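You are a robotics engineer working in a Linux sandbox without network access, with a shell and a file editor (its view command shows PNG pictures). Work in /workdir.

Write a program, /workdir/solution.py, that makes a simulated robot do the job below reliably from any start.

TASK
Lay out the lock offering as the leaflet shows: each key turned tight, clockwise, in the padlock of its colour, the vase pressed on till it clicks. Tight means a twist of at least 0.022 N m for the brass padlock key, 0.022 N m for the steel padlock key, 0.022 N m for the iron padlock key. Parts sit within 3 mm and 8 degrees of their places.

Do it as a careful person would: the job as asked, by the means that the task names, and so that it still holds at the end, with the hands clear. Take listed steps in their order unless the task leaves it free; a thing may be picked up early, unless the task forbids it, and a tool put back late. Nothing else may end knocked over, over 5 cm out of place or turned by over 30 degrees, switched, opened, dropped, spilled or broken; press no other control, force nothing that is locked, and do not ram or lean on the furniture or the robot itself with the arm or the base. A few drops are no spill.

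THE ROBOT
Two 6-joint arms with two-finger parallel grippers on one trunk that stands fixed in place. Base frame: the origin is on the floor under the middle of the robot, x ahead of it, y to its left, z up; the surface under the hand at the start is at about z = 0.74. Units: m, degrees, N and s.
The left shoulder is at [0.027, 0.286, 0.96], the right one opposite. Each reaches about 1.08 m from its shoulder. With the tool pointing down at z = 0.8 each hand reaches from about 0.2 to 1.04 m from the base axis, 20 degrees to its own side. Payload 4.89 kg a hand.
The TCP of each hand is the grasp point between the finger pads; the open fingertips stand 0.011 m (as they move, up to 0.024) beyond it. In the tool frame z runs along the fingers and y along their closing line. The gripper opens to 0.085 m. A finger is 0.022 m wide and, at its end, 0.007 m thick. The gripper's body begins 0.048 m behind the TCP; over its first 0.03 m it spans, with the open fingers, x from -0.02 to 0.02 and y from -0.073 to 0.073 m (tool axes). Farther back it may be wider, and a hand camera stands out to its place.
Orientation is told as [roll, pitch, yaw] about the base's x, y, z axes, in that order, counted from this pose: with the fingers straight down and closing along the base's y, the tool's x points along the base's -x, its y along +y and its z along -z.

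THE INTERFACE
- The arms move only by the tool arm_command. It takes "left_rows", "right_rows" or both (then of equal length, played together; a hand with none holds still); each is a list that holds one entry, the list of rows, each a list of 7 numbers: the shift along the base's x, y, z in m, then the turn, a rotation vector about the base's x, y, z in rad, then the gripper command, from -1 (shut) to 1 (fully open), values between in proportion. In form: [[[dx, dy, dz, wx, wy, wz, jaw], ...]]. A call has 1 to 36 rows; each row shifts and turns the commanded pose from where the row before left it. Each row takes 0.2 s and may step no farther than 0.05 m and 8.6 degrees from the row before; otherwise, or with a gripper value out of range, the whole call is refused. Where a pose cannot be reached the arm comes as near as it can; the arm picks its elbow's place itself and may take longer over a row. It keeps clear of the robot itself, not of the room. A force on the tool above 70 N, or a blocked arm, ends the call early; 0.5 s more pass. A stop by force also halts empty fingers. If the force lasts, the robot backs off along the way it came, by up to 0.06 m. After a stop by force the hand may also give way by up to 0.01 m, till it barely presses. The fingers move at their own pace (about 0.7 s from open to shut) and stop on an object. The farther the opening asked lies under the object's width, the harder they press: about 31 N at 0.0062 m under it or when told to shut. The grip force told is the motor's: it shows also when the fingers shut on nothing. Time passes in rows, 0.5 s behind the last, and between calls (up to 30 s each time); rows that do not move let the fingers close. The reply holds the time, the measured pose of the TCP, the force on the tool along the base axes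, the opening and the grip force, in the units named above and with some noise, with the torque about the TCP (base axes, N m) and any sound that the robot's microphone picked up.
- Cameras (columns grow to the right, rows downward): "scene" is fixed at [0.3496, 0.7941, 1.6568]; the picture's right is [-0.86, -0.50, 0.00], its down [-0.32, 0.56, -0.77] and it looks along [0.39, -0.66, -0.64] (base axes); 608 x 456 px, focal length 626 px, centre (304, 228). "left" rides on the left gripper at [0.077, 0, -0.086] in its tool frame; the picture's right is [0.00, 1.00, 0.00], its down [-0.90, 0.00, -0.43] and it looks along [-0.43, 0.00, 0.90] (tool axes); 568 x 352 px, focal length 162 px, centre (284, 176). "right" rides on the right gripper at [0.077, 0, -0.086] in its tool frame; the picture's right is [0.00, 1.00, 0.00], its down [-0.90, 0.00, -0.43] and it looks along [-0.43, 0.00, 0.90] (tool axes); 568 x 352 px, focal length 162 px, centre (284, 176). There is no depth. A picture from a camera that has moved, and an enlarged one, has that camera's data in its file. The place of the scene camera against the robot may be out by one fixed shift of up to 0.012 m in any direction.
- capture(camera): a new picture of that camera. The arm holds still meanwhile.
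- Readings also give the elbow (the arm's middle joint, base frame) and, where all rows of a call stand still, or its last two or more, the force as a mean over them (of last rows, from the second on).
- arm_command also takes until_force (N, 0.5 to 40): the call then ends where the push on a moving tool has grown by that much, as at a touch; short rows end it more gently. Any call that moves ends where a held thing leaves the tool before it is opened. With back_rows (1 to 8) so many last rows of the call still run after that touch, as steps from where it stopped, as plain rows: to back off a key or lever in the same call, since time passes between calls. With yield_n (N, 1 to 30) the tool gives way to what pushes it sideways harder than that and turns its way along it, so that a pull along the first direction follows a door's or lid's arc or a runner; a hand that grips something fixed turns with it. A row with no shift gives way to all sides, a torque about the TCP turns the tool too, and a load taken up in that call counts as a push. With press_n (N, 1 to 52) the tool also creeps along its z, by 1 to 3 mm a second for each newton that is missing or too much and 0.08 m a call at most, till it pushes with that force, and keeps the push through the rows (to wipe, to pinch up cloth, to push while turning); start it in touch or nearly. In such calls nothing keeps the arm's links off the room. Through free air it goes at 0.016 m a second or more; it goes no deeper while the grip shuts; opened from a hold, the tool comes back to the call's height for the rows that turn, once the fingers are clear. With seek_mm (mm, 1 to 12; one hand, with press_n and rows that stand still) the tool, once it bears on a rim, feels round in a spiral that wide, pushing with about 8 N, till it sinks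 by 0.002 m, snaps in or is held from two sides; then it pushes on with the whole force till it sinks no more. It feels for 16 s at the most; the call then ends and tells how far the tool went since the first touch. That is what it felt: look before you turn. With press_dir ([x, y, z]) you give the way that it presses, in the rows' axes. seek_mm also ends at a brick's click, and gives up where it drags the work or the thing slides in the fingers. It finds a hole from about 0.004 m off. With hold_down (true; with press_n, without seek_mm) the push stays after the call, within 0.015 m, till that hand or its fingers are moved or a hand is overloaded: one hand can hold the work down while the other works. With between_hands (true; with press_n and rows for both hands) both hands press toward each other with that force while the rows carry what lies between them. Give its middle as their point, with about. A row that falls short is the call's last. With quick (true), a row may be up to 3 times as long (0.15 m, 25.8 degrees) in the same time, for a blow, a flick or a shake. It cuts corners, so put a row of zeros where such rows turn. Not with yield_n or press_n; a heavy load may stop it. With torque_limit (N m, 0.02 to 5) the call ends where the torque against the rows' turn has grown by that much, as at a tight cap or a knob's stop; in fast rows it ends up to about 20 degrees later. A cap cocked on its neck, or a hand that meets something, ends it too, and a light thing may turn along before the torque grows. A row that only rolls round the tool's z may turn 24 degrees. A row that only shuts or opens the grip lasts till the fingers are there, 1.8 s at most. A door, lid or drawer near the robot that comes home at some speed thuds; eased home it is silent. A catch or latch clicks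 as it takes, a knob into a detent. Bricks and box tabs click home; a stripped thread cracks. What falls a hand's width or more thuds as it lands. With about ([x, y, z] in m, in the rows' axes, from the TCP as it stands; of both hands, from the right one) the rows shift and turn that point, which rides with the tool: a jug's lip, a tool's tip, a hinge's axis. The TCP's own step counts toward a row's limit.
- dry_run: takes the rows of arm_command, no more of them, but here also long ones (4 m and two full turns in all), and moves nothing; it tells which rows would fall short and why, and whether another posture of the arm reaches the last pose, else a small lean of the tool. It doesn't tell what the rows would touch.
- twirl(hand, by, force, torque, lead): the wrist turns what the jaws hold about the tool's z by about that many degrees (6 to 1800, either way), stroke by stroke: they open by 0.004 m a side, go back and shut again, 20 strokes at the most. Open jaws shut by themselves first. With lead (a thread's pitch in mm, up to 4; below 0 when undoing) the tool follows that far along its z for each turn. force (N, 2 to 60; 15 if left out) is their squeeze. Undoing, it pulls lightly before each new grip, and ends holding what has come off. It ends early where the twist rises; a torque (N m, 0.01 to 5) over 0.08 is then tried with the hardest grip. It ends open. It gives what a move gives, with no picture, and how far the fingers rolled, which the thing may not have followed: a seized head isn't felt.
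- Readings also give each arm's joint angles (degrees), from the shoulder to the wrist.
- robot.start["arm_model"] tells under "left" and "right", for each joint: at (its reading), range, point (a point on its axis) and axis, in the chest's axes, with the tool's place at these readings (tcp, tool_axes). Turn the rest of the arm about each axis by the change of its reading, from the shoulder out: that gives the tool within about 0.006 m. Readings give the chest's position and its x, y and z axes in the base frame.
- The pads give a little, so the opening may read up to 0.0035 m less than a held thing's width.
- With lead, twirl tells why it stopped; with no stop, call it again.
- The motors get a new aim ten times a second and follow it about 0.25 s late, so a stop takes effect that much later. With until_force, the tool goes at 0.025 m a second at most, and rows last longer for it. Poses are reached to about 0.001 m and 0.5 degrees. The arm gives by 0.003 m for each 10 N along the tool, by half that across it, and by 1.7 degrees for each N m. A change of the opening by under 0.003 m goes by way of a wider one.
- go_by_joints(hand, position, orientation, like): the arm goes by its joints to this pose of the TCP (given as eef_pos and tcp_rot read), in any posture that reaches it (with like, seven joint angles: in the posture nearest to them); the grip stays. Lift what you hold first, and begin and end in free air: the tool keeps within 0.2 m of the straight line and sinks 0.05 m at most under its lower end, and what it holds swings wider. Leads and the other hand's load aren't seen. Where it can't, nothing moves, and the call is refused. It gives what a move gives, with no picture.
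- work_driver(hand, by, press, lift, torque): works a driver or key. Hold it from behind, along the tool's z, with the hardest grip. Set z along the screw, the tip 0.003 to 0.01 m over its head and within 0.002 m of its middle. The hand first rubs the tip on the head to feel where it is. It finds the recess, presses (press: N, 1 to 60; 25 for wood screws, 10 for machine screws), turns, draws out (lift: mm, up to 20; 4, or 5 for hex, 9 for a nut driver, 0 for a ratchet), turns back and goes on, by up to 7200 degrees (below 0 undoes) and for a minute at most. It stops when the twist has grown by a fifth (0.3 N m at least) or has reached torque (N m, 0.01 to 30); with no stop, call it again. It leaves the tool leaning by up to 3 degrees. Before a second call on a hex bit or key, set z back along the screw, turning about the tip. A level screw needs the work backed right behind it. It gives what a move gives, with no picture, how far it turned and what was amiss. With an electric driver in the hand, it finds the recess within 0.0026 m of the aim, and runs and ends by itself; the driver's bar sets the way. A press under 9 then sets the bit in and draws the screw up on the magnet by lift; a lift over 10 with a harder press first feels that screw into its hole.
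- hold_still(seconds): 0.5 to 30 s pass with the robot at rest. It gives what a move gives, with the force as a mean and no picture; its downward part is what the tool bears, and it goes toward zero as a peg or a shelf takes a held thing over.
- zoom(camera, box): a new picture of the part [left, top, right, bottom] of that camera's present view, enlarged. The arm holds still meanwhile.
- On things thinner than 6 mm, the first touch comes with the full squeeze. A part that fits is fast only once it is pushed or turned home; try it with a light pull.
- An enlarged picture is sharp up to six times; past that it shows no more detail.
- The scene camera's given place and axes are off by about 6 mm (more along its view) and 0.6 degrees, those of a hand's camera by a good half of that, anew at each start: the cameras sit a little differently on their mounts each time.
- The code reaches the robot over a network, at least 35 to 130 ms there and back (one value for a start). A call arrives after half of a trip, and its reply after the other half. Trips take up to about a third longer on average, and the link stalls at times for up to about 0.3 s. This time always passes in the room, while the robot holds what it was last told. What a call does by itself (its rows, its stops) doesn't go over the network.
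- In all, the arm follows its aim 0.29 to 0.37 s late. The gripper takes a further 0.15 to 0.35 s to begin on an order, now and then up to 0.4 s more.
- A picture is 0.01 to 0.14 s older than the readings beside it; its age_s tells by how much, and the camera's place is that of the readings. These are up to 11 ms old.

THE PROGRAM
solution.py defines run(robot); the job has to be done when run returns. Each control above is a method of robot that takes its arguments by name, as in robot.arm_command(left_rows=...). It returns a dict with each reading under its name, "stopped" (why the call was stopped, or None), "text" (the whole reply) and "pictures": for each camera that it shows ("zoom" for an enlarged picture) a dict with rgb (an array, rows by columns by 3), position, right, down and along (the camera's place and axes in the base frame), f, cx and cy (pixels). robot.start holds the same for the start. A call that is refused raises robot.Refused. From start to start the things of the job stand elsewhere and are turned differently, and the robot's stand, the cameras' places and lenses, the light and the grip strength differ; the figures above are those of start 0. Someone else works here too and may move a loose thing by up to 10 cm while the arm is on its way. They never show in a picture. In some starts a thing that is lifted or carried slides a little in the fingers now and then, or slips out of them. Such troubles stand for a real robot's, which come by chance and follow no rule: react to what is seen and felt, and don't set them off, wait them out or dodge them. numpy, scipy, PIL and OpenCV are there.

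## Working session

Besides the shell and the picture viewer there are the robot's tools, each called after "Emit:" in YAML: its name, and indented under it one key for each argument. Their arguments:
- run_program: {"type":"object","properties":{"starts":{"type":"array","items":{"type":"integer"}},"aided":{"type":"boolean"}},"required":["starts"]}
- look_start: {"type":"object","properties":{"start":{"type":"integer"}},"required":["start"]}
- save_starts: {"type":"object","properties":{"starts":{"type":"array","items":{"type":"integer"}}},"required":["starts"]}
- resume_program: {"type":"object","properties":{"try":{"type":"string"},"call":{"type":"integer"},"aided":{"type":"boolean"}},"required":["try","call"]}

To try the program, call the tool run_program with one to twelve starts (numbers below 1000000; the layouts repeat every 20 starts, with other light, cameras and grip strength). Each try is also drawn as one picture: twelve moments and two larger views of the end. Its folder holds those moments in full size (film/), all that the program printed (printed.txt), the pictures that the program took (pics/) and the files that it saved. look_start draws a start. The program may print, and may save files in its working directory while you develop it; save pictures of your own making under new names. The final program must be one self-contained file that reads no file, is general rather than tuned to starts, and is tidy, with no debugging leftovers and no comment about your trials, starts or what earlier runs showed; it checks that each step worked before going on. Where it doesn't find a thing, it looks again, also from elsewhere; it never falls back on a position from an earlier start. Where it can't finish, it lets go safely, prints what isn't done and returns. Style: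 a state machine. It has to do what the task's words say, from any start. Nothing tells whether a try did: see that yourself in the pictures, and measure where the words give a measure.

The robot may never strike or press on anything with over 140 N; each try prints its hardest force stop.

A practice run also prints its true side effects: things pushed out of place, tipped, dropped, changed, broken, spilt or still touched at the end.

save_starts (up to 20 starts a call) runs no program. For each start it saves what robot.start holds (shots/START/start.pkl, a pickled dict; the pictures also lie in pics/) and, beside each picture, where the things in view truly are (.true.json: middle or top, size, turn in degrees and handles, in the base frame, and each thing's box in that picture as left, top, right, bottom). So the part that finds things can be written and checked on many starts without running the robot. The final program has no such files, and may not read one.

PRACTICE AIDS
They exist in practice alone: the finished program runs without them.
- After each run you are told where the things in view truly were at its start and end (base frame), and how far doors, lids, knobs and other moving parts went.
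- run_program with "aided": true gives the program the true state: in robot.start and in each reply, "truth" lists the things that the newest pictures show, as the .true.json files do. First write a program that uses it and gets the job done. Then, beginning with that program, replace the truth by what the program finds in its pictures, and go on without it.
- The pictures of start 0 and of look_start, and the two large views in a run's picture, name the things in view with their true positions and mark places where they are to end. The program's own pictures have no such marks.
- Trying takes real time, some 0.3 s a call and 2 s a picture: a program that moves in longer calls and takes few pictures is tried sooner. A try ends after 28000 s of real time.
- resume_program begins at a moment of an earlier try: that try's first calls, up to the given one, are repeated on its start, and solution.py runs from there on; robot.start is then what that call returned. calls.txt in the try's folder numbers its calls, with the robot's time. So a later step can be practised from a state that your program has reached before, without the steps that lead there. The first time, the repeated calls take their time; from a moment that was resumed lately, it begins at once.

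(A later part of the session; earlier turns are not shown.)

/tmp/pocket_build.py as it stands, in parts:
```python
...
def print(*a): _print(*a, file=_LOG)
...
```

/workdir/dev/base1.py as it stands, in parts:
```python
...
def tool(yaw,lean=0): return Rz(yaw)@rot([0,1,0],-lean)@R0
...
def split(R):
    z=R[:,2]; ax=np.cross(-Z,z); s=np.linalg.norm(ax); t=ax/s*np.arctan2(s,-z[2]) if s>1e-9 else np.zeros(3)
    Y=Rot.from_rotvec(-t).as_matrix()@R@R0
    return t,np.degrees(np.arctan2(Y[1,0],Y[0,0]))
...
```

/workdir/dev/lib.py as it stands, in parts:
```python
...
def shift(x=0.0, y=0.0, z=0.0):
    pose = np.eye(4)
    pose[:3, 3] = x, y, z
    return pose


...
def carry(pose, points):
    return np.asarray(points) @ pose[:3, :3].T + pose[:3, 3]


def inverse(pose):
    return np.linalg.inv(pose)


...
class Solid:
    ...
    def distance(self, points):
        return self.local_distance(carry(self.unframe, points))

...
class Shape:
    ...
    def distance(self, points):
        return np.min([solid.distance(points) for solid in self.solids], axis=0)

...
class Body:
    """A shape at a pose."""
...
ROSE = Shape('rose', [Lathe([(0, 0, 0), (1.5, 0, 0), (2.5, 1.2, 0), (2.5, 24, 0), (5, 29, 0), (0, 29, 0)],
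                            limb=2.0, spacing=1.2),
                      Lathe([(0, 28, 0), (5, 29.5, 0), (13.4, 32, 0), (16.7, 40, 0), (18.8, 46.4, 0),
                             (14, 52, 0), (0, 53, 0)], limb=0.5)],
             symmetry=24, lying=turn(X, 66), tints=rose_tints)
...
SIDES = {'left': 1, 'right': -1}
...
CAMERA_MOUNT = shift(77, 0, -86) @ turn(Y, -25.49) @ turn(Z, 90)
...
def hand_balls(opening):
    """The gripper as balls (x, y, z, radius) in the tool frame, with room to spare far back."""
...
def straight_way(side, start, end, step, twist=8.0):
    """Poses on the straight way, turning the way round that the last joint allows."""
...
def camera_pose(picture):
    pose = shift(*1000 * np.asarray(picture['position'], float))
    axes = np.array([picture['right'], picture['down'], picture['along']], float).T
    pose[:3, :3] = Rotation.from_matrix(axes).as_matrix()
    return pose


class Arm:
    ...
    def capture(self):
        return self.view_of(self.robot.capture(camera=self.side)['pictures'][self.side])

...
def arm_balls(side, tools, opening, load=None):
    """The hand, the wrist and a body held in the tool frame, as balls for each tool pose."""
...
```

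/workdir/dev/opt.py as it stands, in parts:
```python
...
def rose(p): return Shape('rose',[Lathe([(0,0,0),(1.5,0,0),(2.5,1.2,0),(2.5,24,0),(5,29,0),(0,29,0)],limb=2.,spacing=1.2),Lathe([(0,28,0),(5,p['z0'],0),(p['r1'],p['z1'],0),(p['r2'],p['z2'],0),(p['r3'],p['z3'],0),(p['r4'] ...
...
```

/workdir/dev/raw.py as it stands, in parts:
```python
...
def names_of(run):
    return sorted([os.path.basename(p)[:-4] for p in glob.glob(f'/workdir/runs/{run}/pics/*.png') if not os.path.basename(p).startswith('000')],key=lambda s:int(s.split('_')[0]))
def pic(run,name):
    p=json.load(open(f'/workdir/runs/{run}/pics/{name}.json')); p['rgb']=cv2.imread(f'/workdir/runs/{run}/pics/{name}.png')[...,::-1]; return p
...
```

View /workdir/runs/041_start313/film.png

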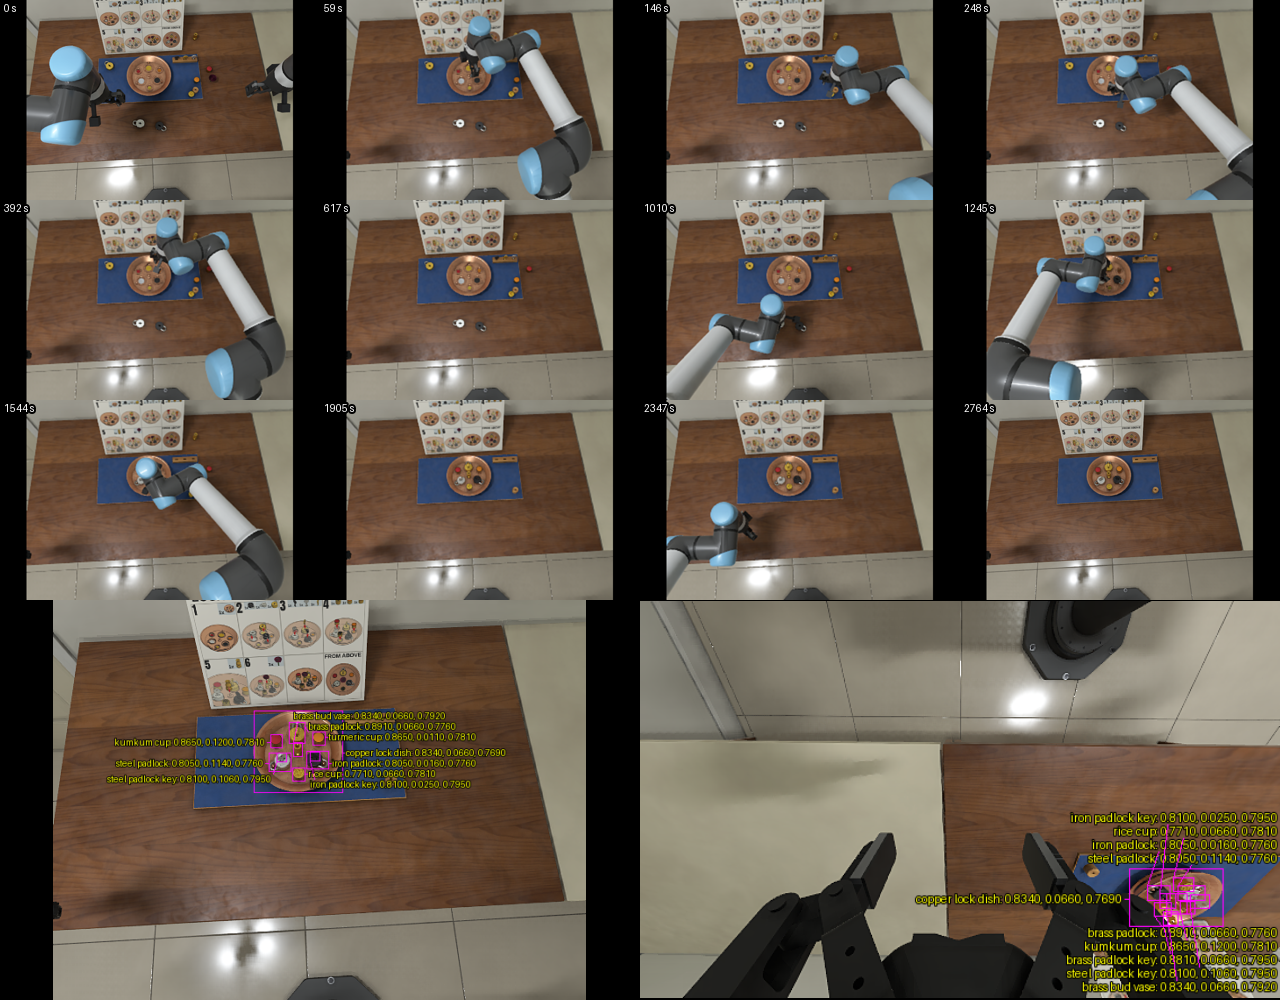

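View /tmp/m313.png

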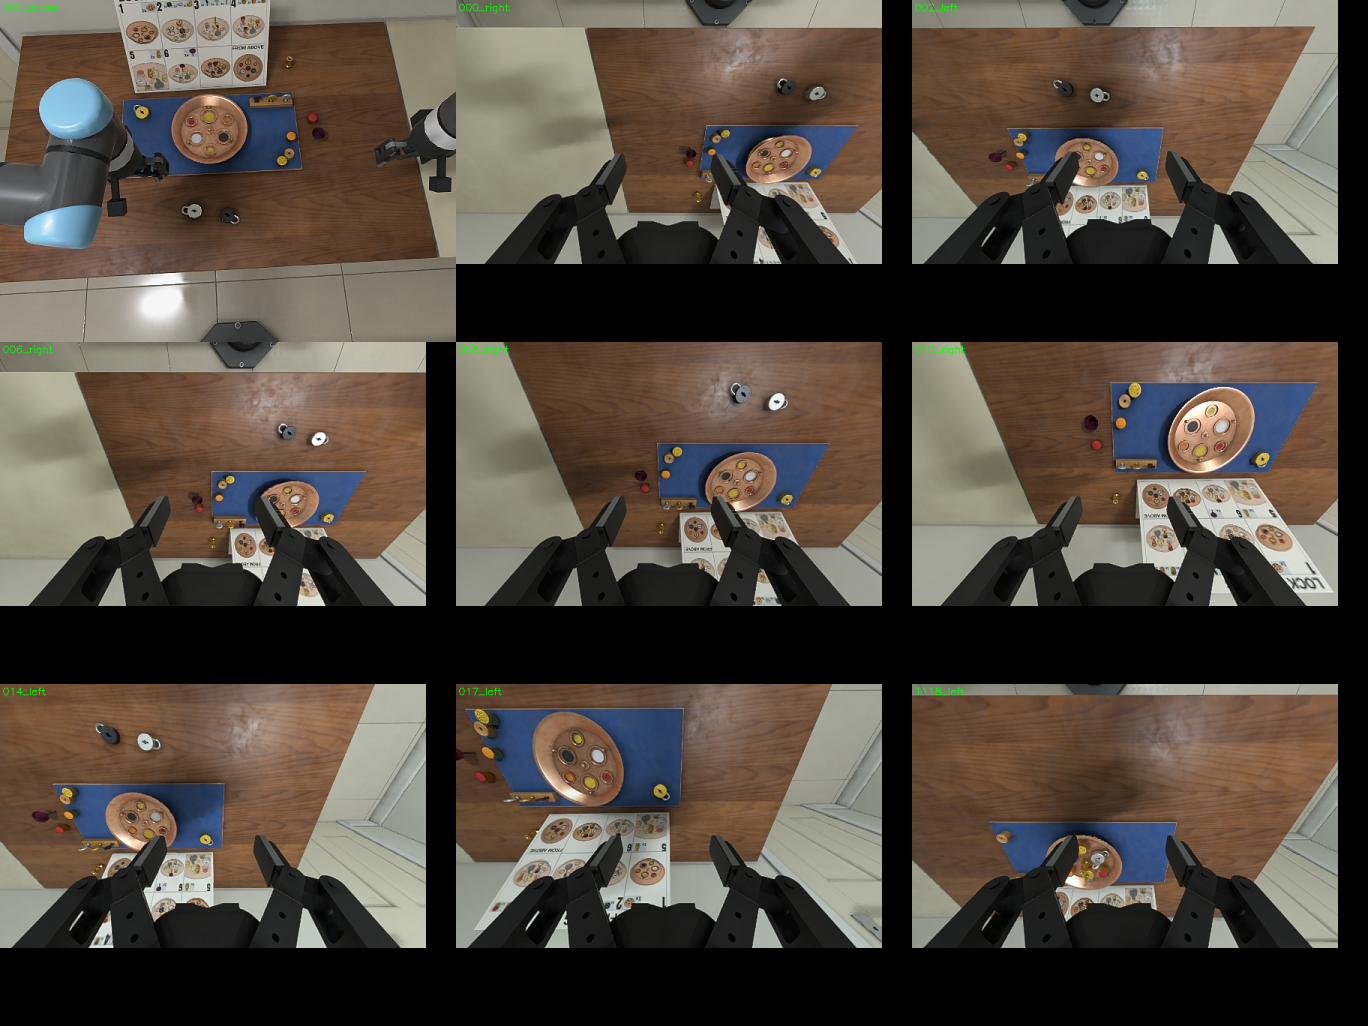

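```bash
cd /workdir/dev; cat > rb5.py <<'EOF'
from raw import *
import sys
run=sys.argv[1]; rose=np.array(list(map(float,sys.argv[2:5]))); last=int(sys.argv[5])
N=[n for n in names_of(run) if int(n.split('_')[0])<last]; arms={s:FA(s) for s in SIDES}
calls=[l.split() for l in open(f'/workdir/runs/{run}/calls.txt')]; T=[c[1] for c in calls if len(c)>3 and c[3] in('zoom','capture')]
tiles=[]
for n,t in zip(N,T):
    p=pic(run,n); cam=camera_pose(p); tool=cam@inverse(CAMERA_MOUNT)
    b=hand_balls(85); pts=carry(tool,b[:,:3]); gap=(np.linalg.norm(pts-rose,axis=1)-b[:,3]).min()
    q=carry(inverse(cam),rose); uv=np.array([p['cx'],p['cy']])+p['f']*q[:2]/q[2]; h,w=p['rgb'].shape[:2]
    vis=q[2]>0 and 0<uv[0]<w and 0<uv[1]<h
    print(n,t,'tcp',tool[:3,3].round(),'low %.0f gap %.0f'%((pts[:,2]-b[:,3]).min(),gap),'IN VIEW' if vis else '')
    if vis and 'zoom' in n:
        im=p['rgb'][...,::-1].copy(); cv2.circle(im,tuple(uv.astype(int)),int(p['f']*22/q[2]),(0,255,0),1); cv2.putText(im,f'{n} {t}s',(4,22),0,.8,(0,255,0),2); tiles.append(cv2.resize(im,(426,264)))
tiles=tiles[:12]
while len(tiles)%3: tiles.append(0*tiles[0])
cv2.imwrite('/tmp/rose.png',np.vstack([np.hstack(tiles[i:i+3]) for i in range(0,len(tiles),3)]))
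EOF
OMP_NUM_THREADS=1 python3 rb5.py 041_start313 802 -257 783 145; cd ..; python3 - <<'EOF'
import cv2,glob,numpy as np
fs=sorted(glob.glob('/workdir/runs/041_start313/film/*.png'))[:6]
ims=[]
for f in fs:
    im=cv2.imread(f); h,w=im.shape[:2]; im=cv2.resize(im,(608,456))[20:370,258:608]; im=cv2.resize(im,(420,420)); cv2.putText(im,f.split('/')[-1],(4,22),0,.7,(0,255,0),2); ims.append(im)
cv2.imwrite('/tmp/f313.png',np.vstack([np.hstack(ims[:3]),np.hstack(ims[3:])]))
EOF
```

```text
002_left 1.6 tcp [ 610.  199. 1048.] low 1037 gap 513 IN VIEW
006_right 6.5 tcp [ 610. -200. 1049.] low 1039 gap 314 IN VIEW
008_right 8.5 tcp [ 707. -167. 1048.] low 1037 gap 271 IN VIEW
010_right 10.5 tcp [ 862. -166. 1050.] low 1040 gap 265 IN VIEW
014_left 17.2 tcp [ 706.  296. 1051.] low 1041 gap 572 IN VIEW
017_left 19.4 tcp [ 889.  295. 1049.] low 1039 gap 568 
019_zoom 22.9 tcp [801.  75. 993.] low 983 gap 345 
022_zoom 27.1 tcp [829.  60. 866.] low 856 gap 287 
024_zoom 31.5 tcp [807.  73. 834.] low 819 gap 275 
027_zoom 35.9 tcp [832.  74. 868.] low 858 gap 288 
029_zoom 38.7 tcp [ 734.  -34. 1004.] low 990 gap 279 
033_zoom 48.0 tcp [772.  30. 979.] low 967 gap 302 
036_zoom 52.0 tcp [842.  41. 868.] low 856 gap 278 
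038_zoom 54.6 tcp [831.  68. 839.] low 826 gap 276 
041_zoom 59.4 tcp [838.  58. 870.] low 858 gap 257 
043_zoom 62.2 tcp [ 728. -120.  941.] low 926 gap 184 
046_zoom 66.7 tcp [ 927. -131.  862.] low 850 gap 144 
048_zoom 70.3 tcp [ 926. -129.  865.] low 853 gap 159 
051_zoom 74.7 tcp [ 831. -273.  847.] low 837 gap 67 IN VIEW
053_zoom 78.3 tcp [ 819. -266.  849.] low 837 gap 59 IN VIEW
056_zoom 88.8 tcp [ 867. -231.  867.] low 854 gap 89 IN VIEW
058_zoom 93.3 tcp [ 828. -255.  867.] low 854 gap 84 IN VIEW
061_zoom 97.7 tcp [ 868. -277.  867.] low 854 gap 87 IN VIEW
064_zoom 110.8 tcp [ 803. -273.  849.] low 839 gap 64 IN VIEW
066_zoom 114.4 tcp [ 792. -266.  848.] low 836 gap 70 IN VIEW
069_zoom 123.7 tcp [ 824. -272.  847.] low 837 gap 68 IN VIEW
071_zoom 127.3 tcp [ 814. -266.  850.] low 838 gap 61 IN VIEW
074_zoom 135.6 tcp [ 823. -175.  848.] low 837 gap 64 IN VIEW
076_zoom 139.2 tcp [ 809. -170.  849.] low 837 gap 89 
079_zoom 146.2 tcp [ 737. -141.  848.] low 837 gap 118 
081_zoom 149.9 tcp [ 725. -137.  850.] low 837 gap 110 
084_zoom 156.3 tcp [619. 143. 848.] low 838 gap 387 
086_zoom 159.9 tcp [605. 143. 847.] low 835 gap 376 
090_zoom 170.5 tcp [940. 276. 848.] low 837 gap 490 
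092_zoom 174.1 tcp [925. 289. 848.] low 835 gap 473 
095_zoom 180.8 tcp [569.  -5. 848.] low 838 gap 315 
097_zoom 184.4 tcp [561.  10. 848.] low 836 gap 308 
099_zoom 190.2 tcp [582. -45. 848.] low 837 gap 277 
102_zoom 193.9 tcp [576. -31. 849.] low 837 gap 273 
105_zoom 201.8 tcp [582.  16. 866.] low 852 gap 295 
107_zoom 206.2 tcp [536.  16. 866.] low 852 gap 366 
109_zoom 210.6 tcp [560.  -5. 869.] low 857 gap 304 
113_zoom 223.8 tcp [ 815. -319.  851.] low 841 gap 72 IN VIEW
115_zoom 227.4 tcp [ 806. -311.  851.] low 839 gap 64 IN VIEW
118_zoom 232.7 tcp [1042. -198.  842.] low 827 gap 156 
120_zoom 235.3 tcp [1047. -220.  844.] low 829 gap 148 
122_zoom 240.2 tcp [ 818. -244.  848.] low 837 gap 58 IN VIEW
124_zoom 243.8 tcp [ 809. -233.  849.] low 837 gap 63 IN VIEW
127_zoom 248.0 tcp [706.   0. 849.] low 839 gap 230 
129_zoom 251.7 tcp [688.   1. 848.] low 836 gap 232 
131_zoom 256.7 tcp [620. -14. 848.] low 838 gap 268 
133_zoom 260.3 tcp [606. -11. 848.] low 836 gap 262 
136_zoom 265.3 tcp [570. -57. 849.] low 838 gap 283 
138_zoom 269.0 tcp [557. -55. 848.] low 836 gap 260 
141_zoom 276.7 tcp [581. 354. 847.] low 837 gap 600 
144_zoom 280.3 tcp [566. 360. 851.] low 839 gap 594 
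```

View /tmp/rose.png

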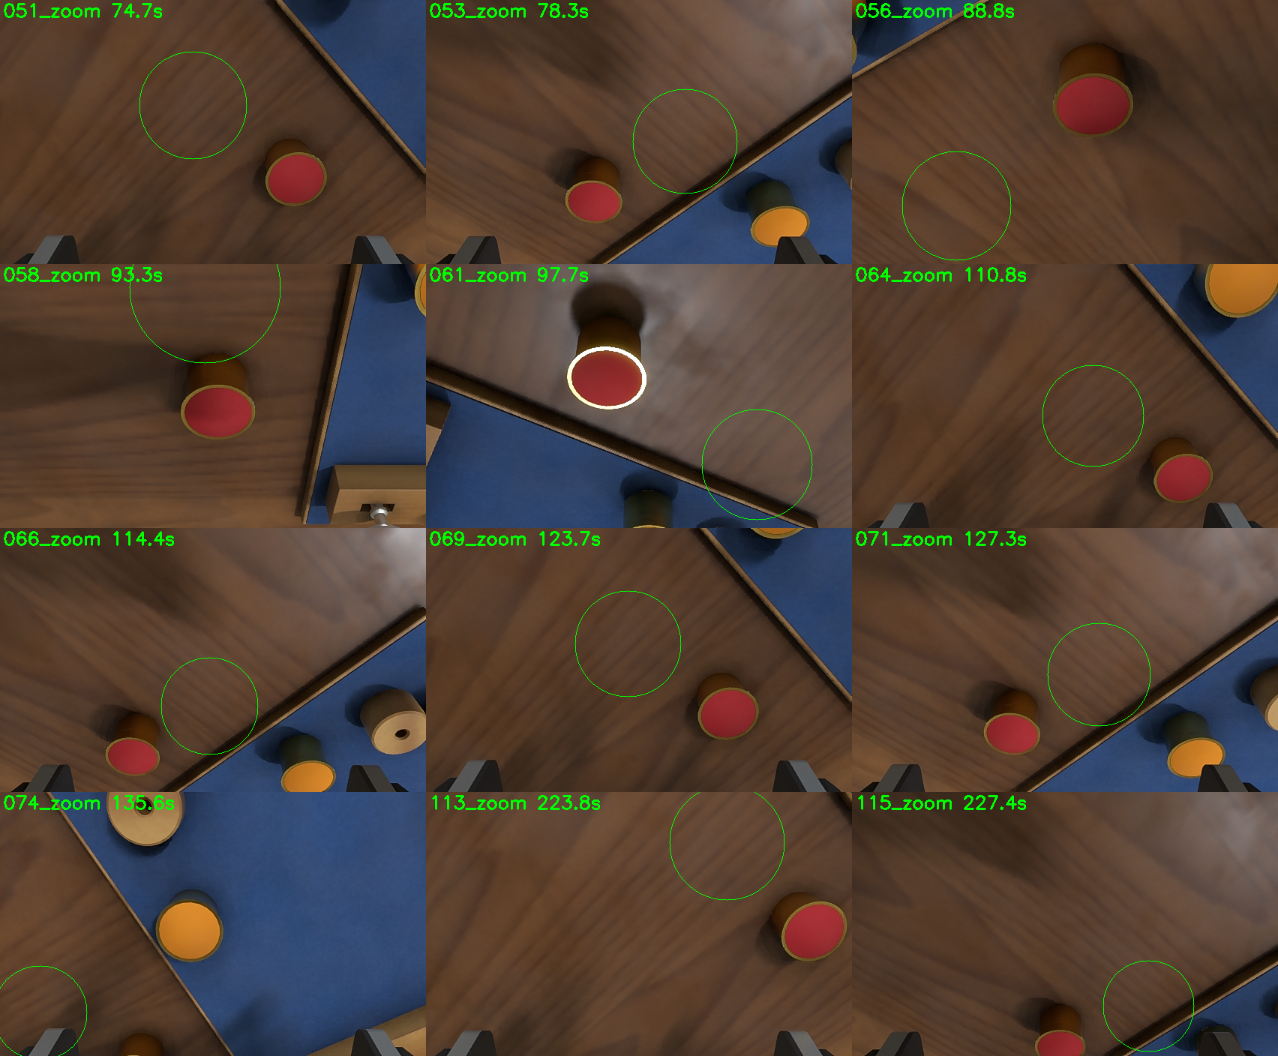

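View /tmp/f313.png

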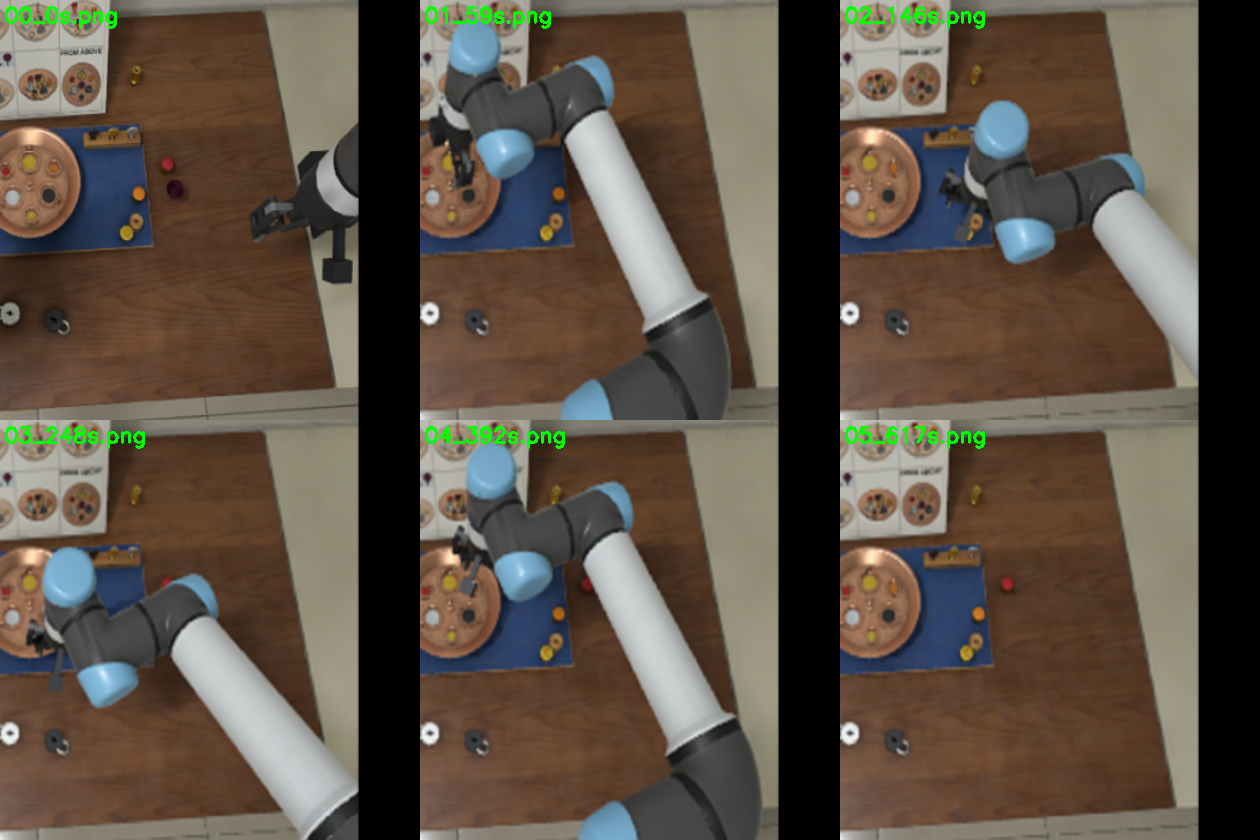

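```bash
cd /workdir/dev; cat > rb6.py <<'EOF'
from raw import *
run='041_start313'; rose=Body(ROSE,shift(802,-257,740))
def tool(n): return camera_pose(pic(run,n+'_zoom'))@inverse(CAMERA_MOUNT)
seq=['033','036','038','041','043','046','048','051']
for a,b in zip(seq,seq[1:]):
    way=np.array([tool(a)]+straight_way('right',tool(a),tool(b),5,2)); pts,r=arm_balls('right',way,85)
    print(a,b,'lowest %.0f'%(pts[...,2]-r).min(),'gap to rose %.0f'%(rose.distance(pts.reshape(-1,3)).reshape(pts.shape[:2])-r).min())
EOF
OMP_NUM_THREADS=1 python3 rb6.py; cd ..; cat > solution.py <<'EOF'
def run(robot):
    s = robot.start
    print({k: s.get(k) for k in ('t', 'right_eef_pos', 'right_contact_force', 'stopped', 'heard')})
    for _ in range(3):
        r = robot.capture(camera='right'); q = robot.capture(camera='scene')
        print([t for t in (r.get('truth') or []) + (q.get('truth') or []) if 'rose' in t['name']])
        r = robot.hold_still(seconds=1); print(r['t'], r.get('heard'))
EOF
```

```text
033 036 lowest 856 gap to rose 177
036 038 lowest 826 gap to rose 173
038 041 lowest 826 gap to rose 166
041 043 lowest 858 gap to rose 120
043 046 lowest 850 gap to rose 88
046 048 lowest 850 gap to rose 97
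048 051 lowest 837 gap to rose 43
```

Emit:
resume_program:
  try: "041_start313"
  call: 39
  aided: true

```text
start 313: the program ran to its end; ended at 75 s after 9 calls; force stops 0; side effects: none; picture: runs/042_start313/film.png
truly, at the start (base frame, m): copper lock dish middle [0.835, 0.065, 0.769], turned -90.0 degrees; brass padlock middle [0.915, 0.277, 0.758], turned 41.0 degrees; steel padlock middle [0.597, 0.128, 0.749], turned 79.0 degrees; iron padlock middle [0.573, 0.018, 0.749], turned -124.0 degrees; kumkum cup middle [0.865, -0.253, 0.754], turned 26.0 degrees; turmeric cup middle [0.803, -0.178, 0.763], turned 25.0 degrees; rice cup middle [0.727, -0.142, 0.763], turned -9.0 degrees; pink rose middle [0.802, -0.257, 0.766], turned -151.0 degrees; brass padlock key middle [0.927, -0.13, 0.775], turned -90.0 degrees; steel padlock key middle [0.927, -0.175, 0.775], turned -90.0 degrees; iron padlock key middle [0.927, -0.085, 0.775], turned -90.0 degrees; brass bud vase middle [1.067, -0.2, 0.761], turned 96.0 degrees; blue felt board middle [0.835, 0.065, 0.754], turned -90.0 degrees
truly, at the end (base frame, m): copper lock dish middle [0.835, 0.065, 0.769], turned -90.0 degrees; brass padlock middle [0.915, 0.277, 0.758], turned 41.0 degrees; steel padlock middle [0.597, 0.128, 0.749], turned 79.0 degrees; iron padlock middle [0.573, 0.018, 0.749], turned -124.0 degrees; kumkum cup middle [0.865, -0.253, 0.754], turned 26.0 degrees; turmeric cup middle [0.803, -0.178, 0.763], turned 25.0 degrees; rice cup middle [0.727, -0.142, 0.763], turned -9.0 degrees; pink rose middle [0.802, -0.257, 0.766], turned -151.0 degrees; brass padlock key middle [0.927, -0.13, 0.775], turned -90.0 degrees; steel padlock key middle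 [0.927, -0.175, 0.775], turned -90.0 degrees; iron padlock key middle [0.927, -0.085, 0.775], turned -90.0 degrees; brass bud vase middle [1.067, -0.2, 0.761], turned 96.0 degrees; blue felt board middle [0.835, 0.065, 0.754], turned -90.0 degrees; lock offering leaflet middle [1.087, 0.089, 0.873], turned -89.0 degrees
{'t': 70.3, 'right_eef_pos': [0.9254, -0.1298, 0.8649], 'right_contact_force': [-0.5, -0.6, 0.0], 'stopped': None, 'heard': None}
[{'name': 'pink rose', 'centre': [0.802, -0.257, 0.766], 'size': [0.037, 0.037, 0.053], 'yaw': -151.0, 'tilt': 0, 'foot_top_z': [0.74, 0.793]}, {'name': 'pink rose', 'centre': [0.802, -0.257, 0.766], 'size': [0.037, 0.037, 0.053], 'yaw': -151.0, 'tilt': 0, 'foot_top_z': [0.74, 0.793]}]
72.0 None
[{'name': 'pink rose', 'centre': [0.802, -0.257, 0.766], 'size': [0.037, 0.037, 0.053], 'yaw': -151.0, 'tilt': 0, 'foot_top_z': [0.74, 0.793]}, {'name': 'pink rose', 'centre': [0.802, -0.257, 0.766], 'size': [0.037, 0.037, 0.053], 'yaw': -151.0, 'tilt': 0, 'foot_top_z': [0.74, 0.793]}]
73.7 None
[{'name': 'pink rose', 'centre': [0.802, -0.257, 0.766], 'size': [0.037, 0.037, 0.053], 'yaw': -151.0, 'tilt': 0, 'foot_top_z': [0.74, 0.793]}, {'name': 'pink rose', 'centre': [0.802, -0.257, 0.766], 'size': [0.037, 0.037, 0.053], 'yaw': -151.0, 'tilt': 0, 'foot_top_z': [0.74, 0.793]}]
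75.4 None
```

Emit:
resume_program:
  try: "041_start313"
  call: 40
  aided: true

```text
start 313: the program ran to its end; ended at 80 s after 9 calls; force stops 0; side effects: offering rose on the floor; picture: runs/043_start313/film.png
truly, at the start (base frame, m): copper lock dish middle [0.835, 0.065, 0.769], turned -90.0 degrees; brass padlock middle [0.915, 0.277, 0.758], turned 41.0 degrees; steel padlock middle [0.597, 0.128, 0.749], turned 79.0 degrees; iron padlock middle [0.573, 0.018, 0.749], turned -124.0 degrees; kumkum cup middle [0.865, -0.253, 0.754], turned 26.0 degrees; turmeric cup middle [0.803, -0.178, 0.763], turned 25.0 degrees; rice cup middle [0.727, -0.142, 0.763], turned -9.0 degrees; pink rose middle [0.802, -0.257, 0.766], turned -151.0 degrees; brass padlock key middle [0.927, -0.13, 0.775], turned -90.0 degrees; steel padlock key middle [0.927, -0.175, 0.775], turned -90.0 degrees; iron padlock key middle [0.927, -0.085, 0.775], turned -90.0 degrees; brass bud vase middle [1.067, -0.2, 0.761], turned 96.0 degrees; blue felt board middle [0.835, 0.065, 0.754], turned -90.0 degrees
truly, at the end (base frame, m): copper lock dish middle [0.835, 0.065, 0.769], turned -90.0 degrees; brass padlock middle [0.915, 0.277, 0.758], turned 41.0 degrees; steel padlock middle [0.597, 0.128, 0.749], turned 79.0 degrees; iron padlock middle [0.573, 0.018, 0.749], turned -124.0 degrees; kumkum cup middle [0.866, -0.253, 0.754], turned 26.0 degrees; turmeric cup middle [0.803, -0.178, 0.763], turned 25.0 degrees; rice cup middle [0.727, -0.142, 0.763], turned -9.0 degrees; pink rose middle [-0.776, -0.271, 0.014], turned -83.0 degrees; brass padlock key middle [0.927, -0.13, 0.775], turned -90.0 degrees; steel padlock key middle [0.927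, -0.175, 0.775], turned -90.0 degrees; iron padlock key middle [0.927, -0.085, 0.775], turned -90.0 degrees; brass bud vase middle [1.067, -0.2, 0.761], turned 96.0 degrees; blue felt board middle [0.835, 0.065, 0.754], turned -90.0 degrees; lock offering leaflet middle [1.087, 0.089, 0.873], turned -89.0 degrees
{'t': 74.6, 'right_eef_pos': [0.8305, -0.2732, 0.8476], 'right_contact_force': [0.2, 0.9, 0.4], 'stopped': None, 'heard': 'thud, thud, thud, thud'}
[{'name': 'pink rose', 'centre': [-0.453, -0.351, 0.028], 'size': [0.037, 0.037, 0.053], 'yaw': -121.0, 'tilt': 70, 'foot_top_z': [-0.005, 0.06]}, {'name': 'pink rose', 'centre': [-0.521, -0.357, 0.019], 'size': [0.037, 0.037, 0.053], 'yaw': -130.0, 'tilt': 51, 'foot_top_z': [-0.018, 0.056]}]
76.3 None
[{'name': 'pink rose', 'centre': [-0.712, -0.366, 0.014], 'size': [0.037, 0.037, 0.053], 'yaw': -176.0, 'tilt': 79, 'foot_top_z': [-0.016, 0.045]}, {'name': 'pink rose', 'centre': [-0.727, -0.364, 0.014], 'size': [0.037, 0.037, 0.053], 'yaw': -68.0, 'tilt': 79, 'foot_top_z': [-0.012, 0.04]}]
78.0 None
[{'name': 'pink rose', 'centre': [-0.64, -0.317, 0.014], 'size': [0.037, 0.037, 0.053], 'yaw': -98.0, 'tilt': 79, 'foot_top_z': [-0.017, 0.045]}, {'name': 'pink rose', 'centre': [-0.643, -0.325, 0.014], 'size': [0.037, 0.037, 0.053], 'yaw': -75.0, 'tilt': 79, 'foot_top_z': [-0.013, 0.041]}]
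79.6 None
```

```bash
cd /workdir && cp dev/clean_040.py solution.py && md5sum solution.py dev/clean_040.py && wc -l solution.py && python3 -m py_compile solution.py && echo compiled && ls && ls dev | head -80
```

```text
360e81546906373b2d54ce4967bb53d6  solution.py
360e81546906373b2d54ce4967bb53d6  dev/clean_040.py
2312 solution.py
compiled
__pycache__
dev
pics
runs
shots
solution.py
src
start0
v
base0.py
base1.py
build.sh
cal0.py
cases.pkl
chaos.py
clean_029.py
clean_034.py
clean_036.py
clean_037.py
clean_040.py
clear.py
collect.py
dig.py
dm.py
ds.py
e10.py
e11.py
e12.py
e2.py
e3.py
e4.py
e5.py
e6.py
e7.py
e8.py
e9.py
ed.py
end034.py
end040.py
faces.pkl
fb.py
fb2.py
found.pkl
hg.py
keysonly.py
ky.py
lib.py
lint.py
loads.py
m253.py
meas.py
meas2.py
mkresume.py
mont.py
opt.py
ortho0.py
pocket.py
r1.py
r10.py
r11.py
r2.py
r3.py
r4.py
r5.py
r6.py
r7.py
r8.py
r9.py
raw.py
rb.py
rb2.py
rb3.py
rb4.py
rb5.py
rb6.py
reach.py
rec.py
resume.py
rk.py
ru.py
spy.py
src_v1
st.py
story.py
t1.py
t10.py
t11.py
t12.py
```

```bash
cd /workdir && cat dev/end040.py; ls -d */ ; ls tries 2>/dev/null | tail -30
```

```text
import numpy as np,re
# dish x y yaw | 3 padlocks x y yaw | 3 cups x y | rose | 3 keys x y yaw | vase
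E={300:"834 -35 -91|891 -36 -1 806 14 120 805 -84 -121|865 20 865 -90 771 -34|834 -34|881 -36 180 811 6 119 810 -76 60|834 -35",
301:"710 -14 90|653 -14 -178 738 -63 -59 739 36 60|678 -68 678 41 773 -14|711 -14|663 -13 -178 733 -55 120 734 28 62|710 -14",
302:"641 27 -91|697 24 -2 614 77 120 610 -22 -121|674 80 671 -28 578 28|640 27|687 25 1 619 68 120 616 -13 59|641 27",
303:"685 116 -90|741 115 -1 656 166 120 656 67 -119|717 170 716 62 622 117|685 117|731 115 -179 661 158 121 661 76 59|685 116",
304:"800 69 -90|857 69 0 771 118 120 771 20 -119|831 124 832 15 737 70|800 68|847 69 180 776 110 119 776 28 62|800 69",
305:"743 -77 -90|799 -77 0 714 -28 119 714 -126 -119|774 -23 774 -131 680 -77|743 -77|789 -77 180 719 -37 119 719 -118 62|743 -77",
306:"835 -34 -90|892 -34 -1 807 15 120 807 -83 -121|867 20 867 -89 773 -34|836 -35|882 -34 180 811 7 121 812 -75 59|835 -34",
307:"780 126 -92|837 124 -2 753 176 118 750 78 -122|813 180 810 71 718 128|780 127|827 125 179 758 168 118 755 87 59|780 126",
308:"785 16 -91|842 15 -1 756 65 120 756 -32 -121|817 71 816 -39 722 17|784 17|832 15 178 761 57 121 761 -24 61|785 16",
309:"634 15 -90|691 15 1 605 64 121 606 -33 -120|666 70 666 -39 571 15|633 16|681 15 -177 610 56 121 611 -25 62|634 15",
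310:"686 65 -91|743 64 -1 658 115 120 656 16 -121|718 120 717 10 624 66|686 66|733 64 -179 663 107 121 661 24 59|686 65",
318:"685 65 -90|742 65 -1 657 115 121 656 17 -119|717 120 716 11 622 66|684 66|732 66 -3 662 106 121 661 25 61|685 65"}
def check(s,e,run):
    d,p,c,r,k,v=[np.array(x.split(),float) for x in e.split('|')]; a=d[2]+90
    at=lambda R,b:d[:2]+R*np.array([np.cos(np.radians(a+b)),np.sin(np.radians(a+b))]); wr=lambda x,m:(x+m/2)%m-m/2
    p,k,c=p.reshape(3,3),k.reshape(3,3),c.reshape(3,2)
    off=[np.linalg.norm(p[i,:2]-at(57,120*i)) for i in range(3)]+[np.linalg.norm(k[i,:2]-at(47,120*i)) for i in range(3)]+[np.linalg.norm(c[i]-at(63,b)) for i,b in enumerate((60,300,180))]+[np.linalg.norm(x-d[:2]) for x in (r,v)]
    ang=[abs(wr(p[i,2]-a-120*i,360)) for i in range(3)]+[abs(wr(k[i,2]-a-120*i,180)) for i in range(3)]
    t=open(f'/workdir/runs/{run}_start{s}/printed.txt').read(); tw={m[0]:float(m[1]) for m in re.findall(r'(\w+) key: turned by \d+ degrees, to a twist of (\S+)',t)}
    print(s,'worst %.1f mm %.0f deg'%(max(off),max(ang)),'twists',tw,'slips',t.count('slipped'),'empty',t.count('fingers closed'))
if __name__=='__main__':
    for s,e in E.items(): check(s,e,'040')
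__pycache__/
dev/
pics/
runs/
shots/
src/
start0/
v/
```

```bash
cd /workdir && ls runs | tail -14; ls runs/041_start311; ls runs/041_start311/film; cat dev/mont.py | head -40
```

```text
040_start308
040_start309
040_start310
040_start318
041_start311
041_start312
041_start313
041_start314
041_start315
041_start316
041_start317
041_start319
042_start313
043_start313
calls.txt
film
film.png
pics
printed.txt
solution.py
00_0s.png
01_47s.png
02_78s.png
03_152s.png
04_195s.png
05_273s.png
06_345s.png
07_478s.png
08_593s.png
09_816s.png
10_954s.png
11_1082s.png
import cv2, numpy as np, sys, glob
out=sys.argv[1]; nc=int(sys.argv[2]); sc=float(sys.argv[3]); f=[]
for a in sys.argv[4:]: f+=sorted(glob.glob(a))
ims=[cv2.imread(x) for x in f]
H=max(i.shape[0] for i in ims); W=max(i.shape[1] for i in ims)
o=np.zeros(((len(ims)+nc-1)//nc*H,nc*W,3),np.uint8)
for k,i in enumerate(ims):
    i=i.copy(); cv2.putText(i,f[k].split('/')[-1][:-4],(3,14),0,0.45,(0,255,0),1)
    o[k//nc*H:k//nc*H+i.shape[0],k%nc*W:k%nc*W+i.shape[1]]=i
if sc!=1: o=cv2.resize(o,None,fx=sc,fy=sc,interpolation=cv2.INTER_AREA if sc<1 else cv2.INTER_CUBIC)
cv2.imwrite(out,o)
```

```bash
cd /workdir && for s in 311 312 313 314 315 316 317 319; do echo "== $s"; grep -E "twist|slip|closed|Not done|click|Done|done" runs/041_start$s/printed.txt | head -14; done
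```

```text
== 311
steel key: turned by 189 degrees, to a twist of 0.119 N m
brass key: turned by 188 degrees, to a twist of 0.102 N m
iron key: turned by 189 degrees, to a twist of 0.137 N m
== 312
steel key: turned by 188 degrees, to a twist of 0.109 N m
brass key: turned by 188 degrees, to a twist of 0.063 N m
iron key: turned by 186 degrees, to a twist of 0.070 N m
== 313
steel key: turned by 187 degrees, to a twist of 0.108 N m
brass key: turned by 142 degrees, to a twist of 0.006 N m
brass key: turned by 41 degrees, to a twist of 0.077 N m
iron key: turned by 187 degrees, to a twist of 0.142 N m
Not done: rose
== 314
steel key: turned by 188 degrees, to a twist of 0.107 N m
brass key: turned by 185 degrees, to a twist of 0.087 N m
iron key: turned by 196 degrees, to a twist of 0.060 N m
turmeric cup, pick: the fingers closed to 0.0 mm
== 315
steel key: turned by 188 degrees, to a twist of 0.127 N m
brass key: turned by 187 degrees, to a twist of 0.067 N m
iron key: turned by 189 degrees, to a twist of 0.082 N m
== 316
steel key: turned by 189 degrees, to a twist of 0.076 N m
brass key: turned by 188 degrees, to a twist of 0.064 N m
iron key: turned by 188 degrees, to a twist of 0.099 N m
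== 317
steel key: turned by 189 degrees, to a twist of 0.130 N m
brass key: turned by 147 degrees, to a twist of 0.010 N m
brass key: turned by 43 degrees, to a twist of 0.089 N m
iron key: turned by 189 degrees, to a twist of 0.094 N m
== 319
steel key: turned by 188 degrees, to a twist of 0.089 N m
brass key: turned by 187 degrees, to a twist of 0.077 N m
iron key: turned by 189 degrees, to a twist of 0.092 N m
```

```bash
cd /workdir && python3 - <<'E'
import cv2, numpy as np
ims=[]
for s in (311,312,313,314,315,316,317,319):
    i=cv2.imread(f'runs/041_start{s}/film.png'); print(s,i.shape)
    ims.append((s,i))
E
cat runs/041_start312/printed.txt | tail -30
```

```text
311 (1000, 1280, 3)
312 (1000, 1280, 3)
313 (1000, 1280, 3)
314 (1000, 1280, 3)
315 (1000, 1280, 3)
316 (1000, 1280, 3)
317 (1000, 1280, 3)
319 (1000, 1280, 3)
iron padlock: 0.4 mm off, -0.5 mm up, tilted 0.5, turned 0.4
steel padlock: 0.6 mm off, -0.4 mm up, tilted 0.4, turned -0.3
brass padlock: 0.2 mm off, -0.8 mm up, tilted 1.9, turned 2.5
steel key: 0.1 mm off, 0.6 mm up, tilted 2.1, turned 0.0
steel key: turned by 188 degrees, to a twist of 0.109 N m
steel key: 0.3 mm off, 0.0 mm up, tilted 2.4, turned 0.2
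steel padlock: 0.5 mm off, -0.5 mm up, tilted 0.4, turned -7.0
steel padlock: 0.6 mm off, -0.8 mm up, tilted 0.8, turned 0.1
brass key: 0.7 mm off, 0.4 mm up, tilted 1.1, turned 2.4
brass key: turned by 188 degrees, to a twist of 0.063 N m
brass key: 0.5 mm off, -0.5 mm up, tilted 3.1, turned -0.0
brass padlock: 0.6 mm off, -1.0 mm up, tilted 1.4, turned -5.0
brass padlock: 0.3 mm off, -0.8 mm up, tilted 2.3, turned -1.9
iron key: 0.0 mm off, 0.2 mm up, tilted 2.5, turned -0.6
iron key: turned by 186 degrees, to a twist of 0.070 N m
iron key: 0.1 mm off, -0.1 mm up, tilted 2.8, turned -0.4
iron padlock: 0.5 mm off, -0.6 mm up, tilted 0.3, turned -6.6
iron padlock: 0.9 mm off, -0.7 mm up, tilted 1.1, turned 2.4
turmeric cup: 0.9 mm off, -1.1 mm up, tilted 0.9, turned 0.0
rice cup: 0.6 mm off, -0.7 mm up, tilted 0.5, turned 0.0
kumkum cup: 0.9 mm off, -0.3 mm up, tilted 2.0, turned 0.0
vase: 0.0 mm off, -0.3 mm up, tilted 0.6, turned 0.0
rose: 2.0 mm off, -1.1 mm up, tilted 7.6, turned 0.0
The lock offering is laid out.
```

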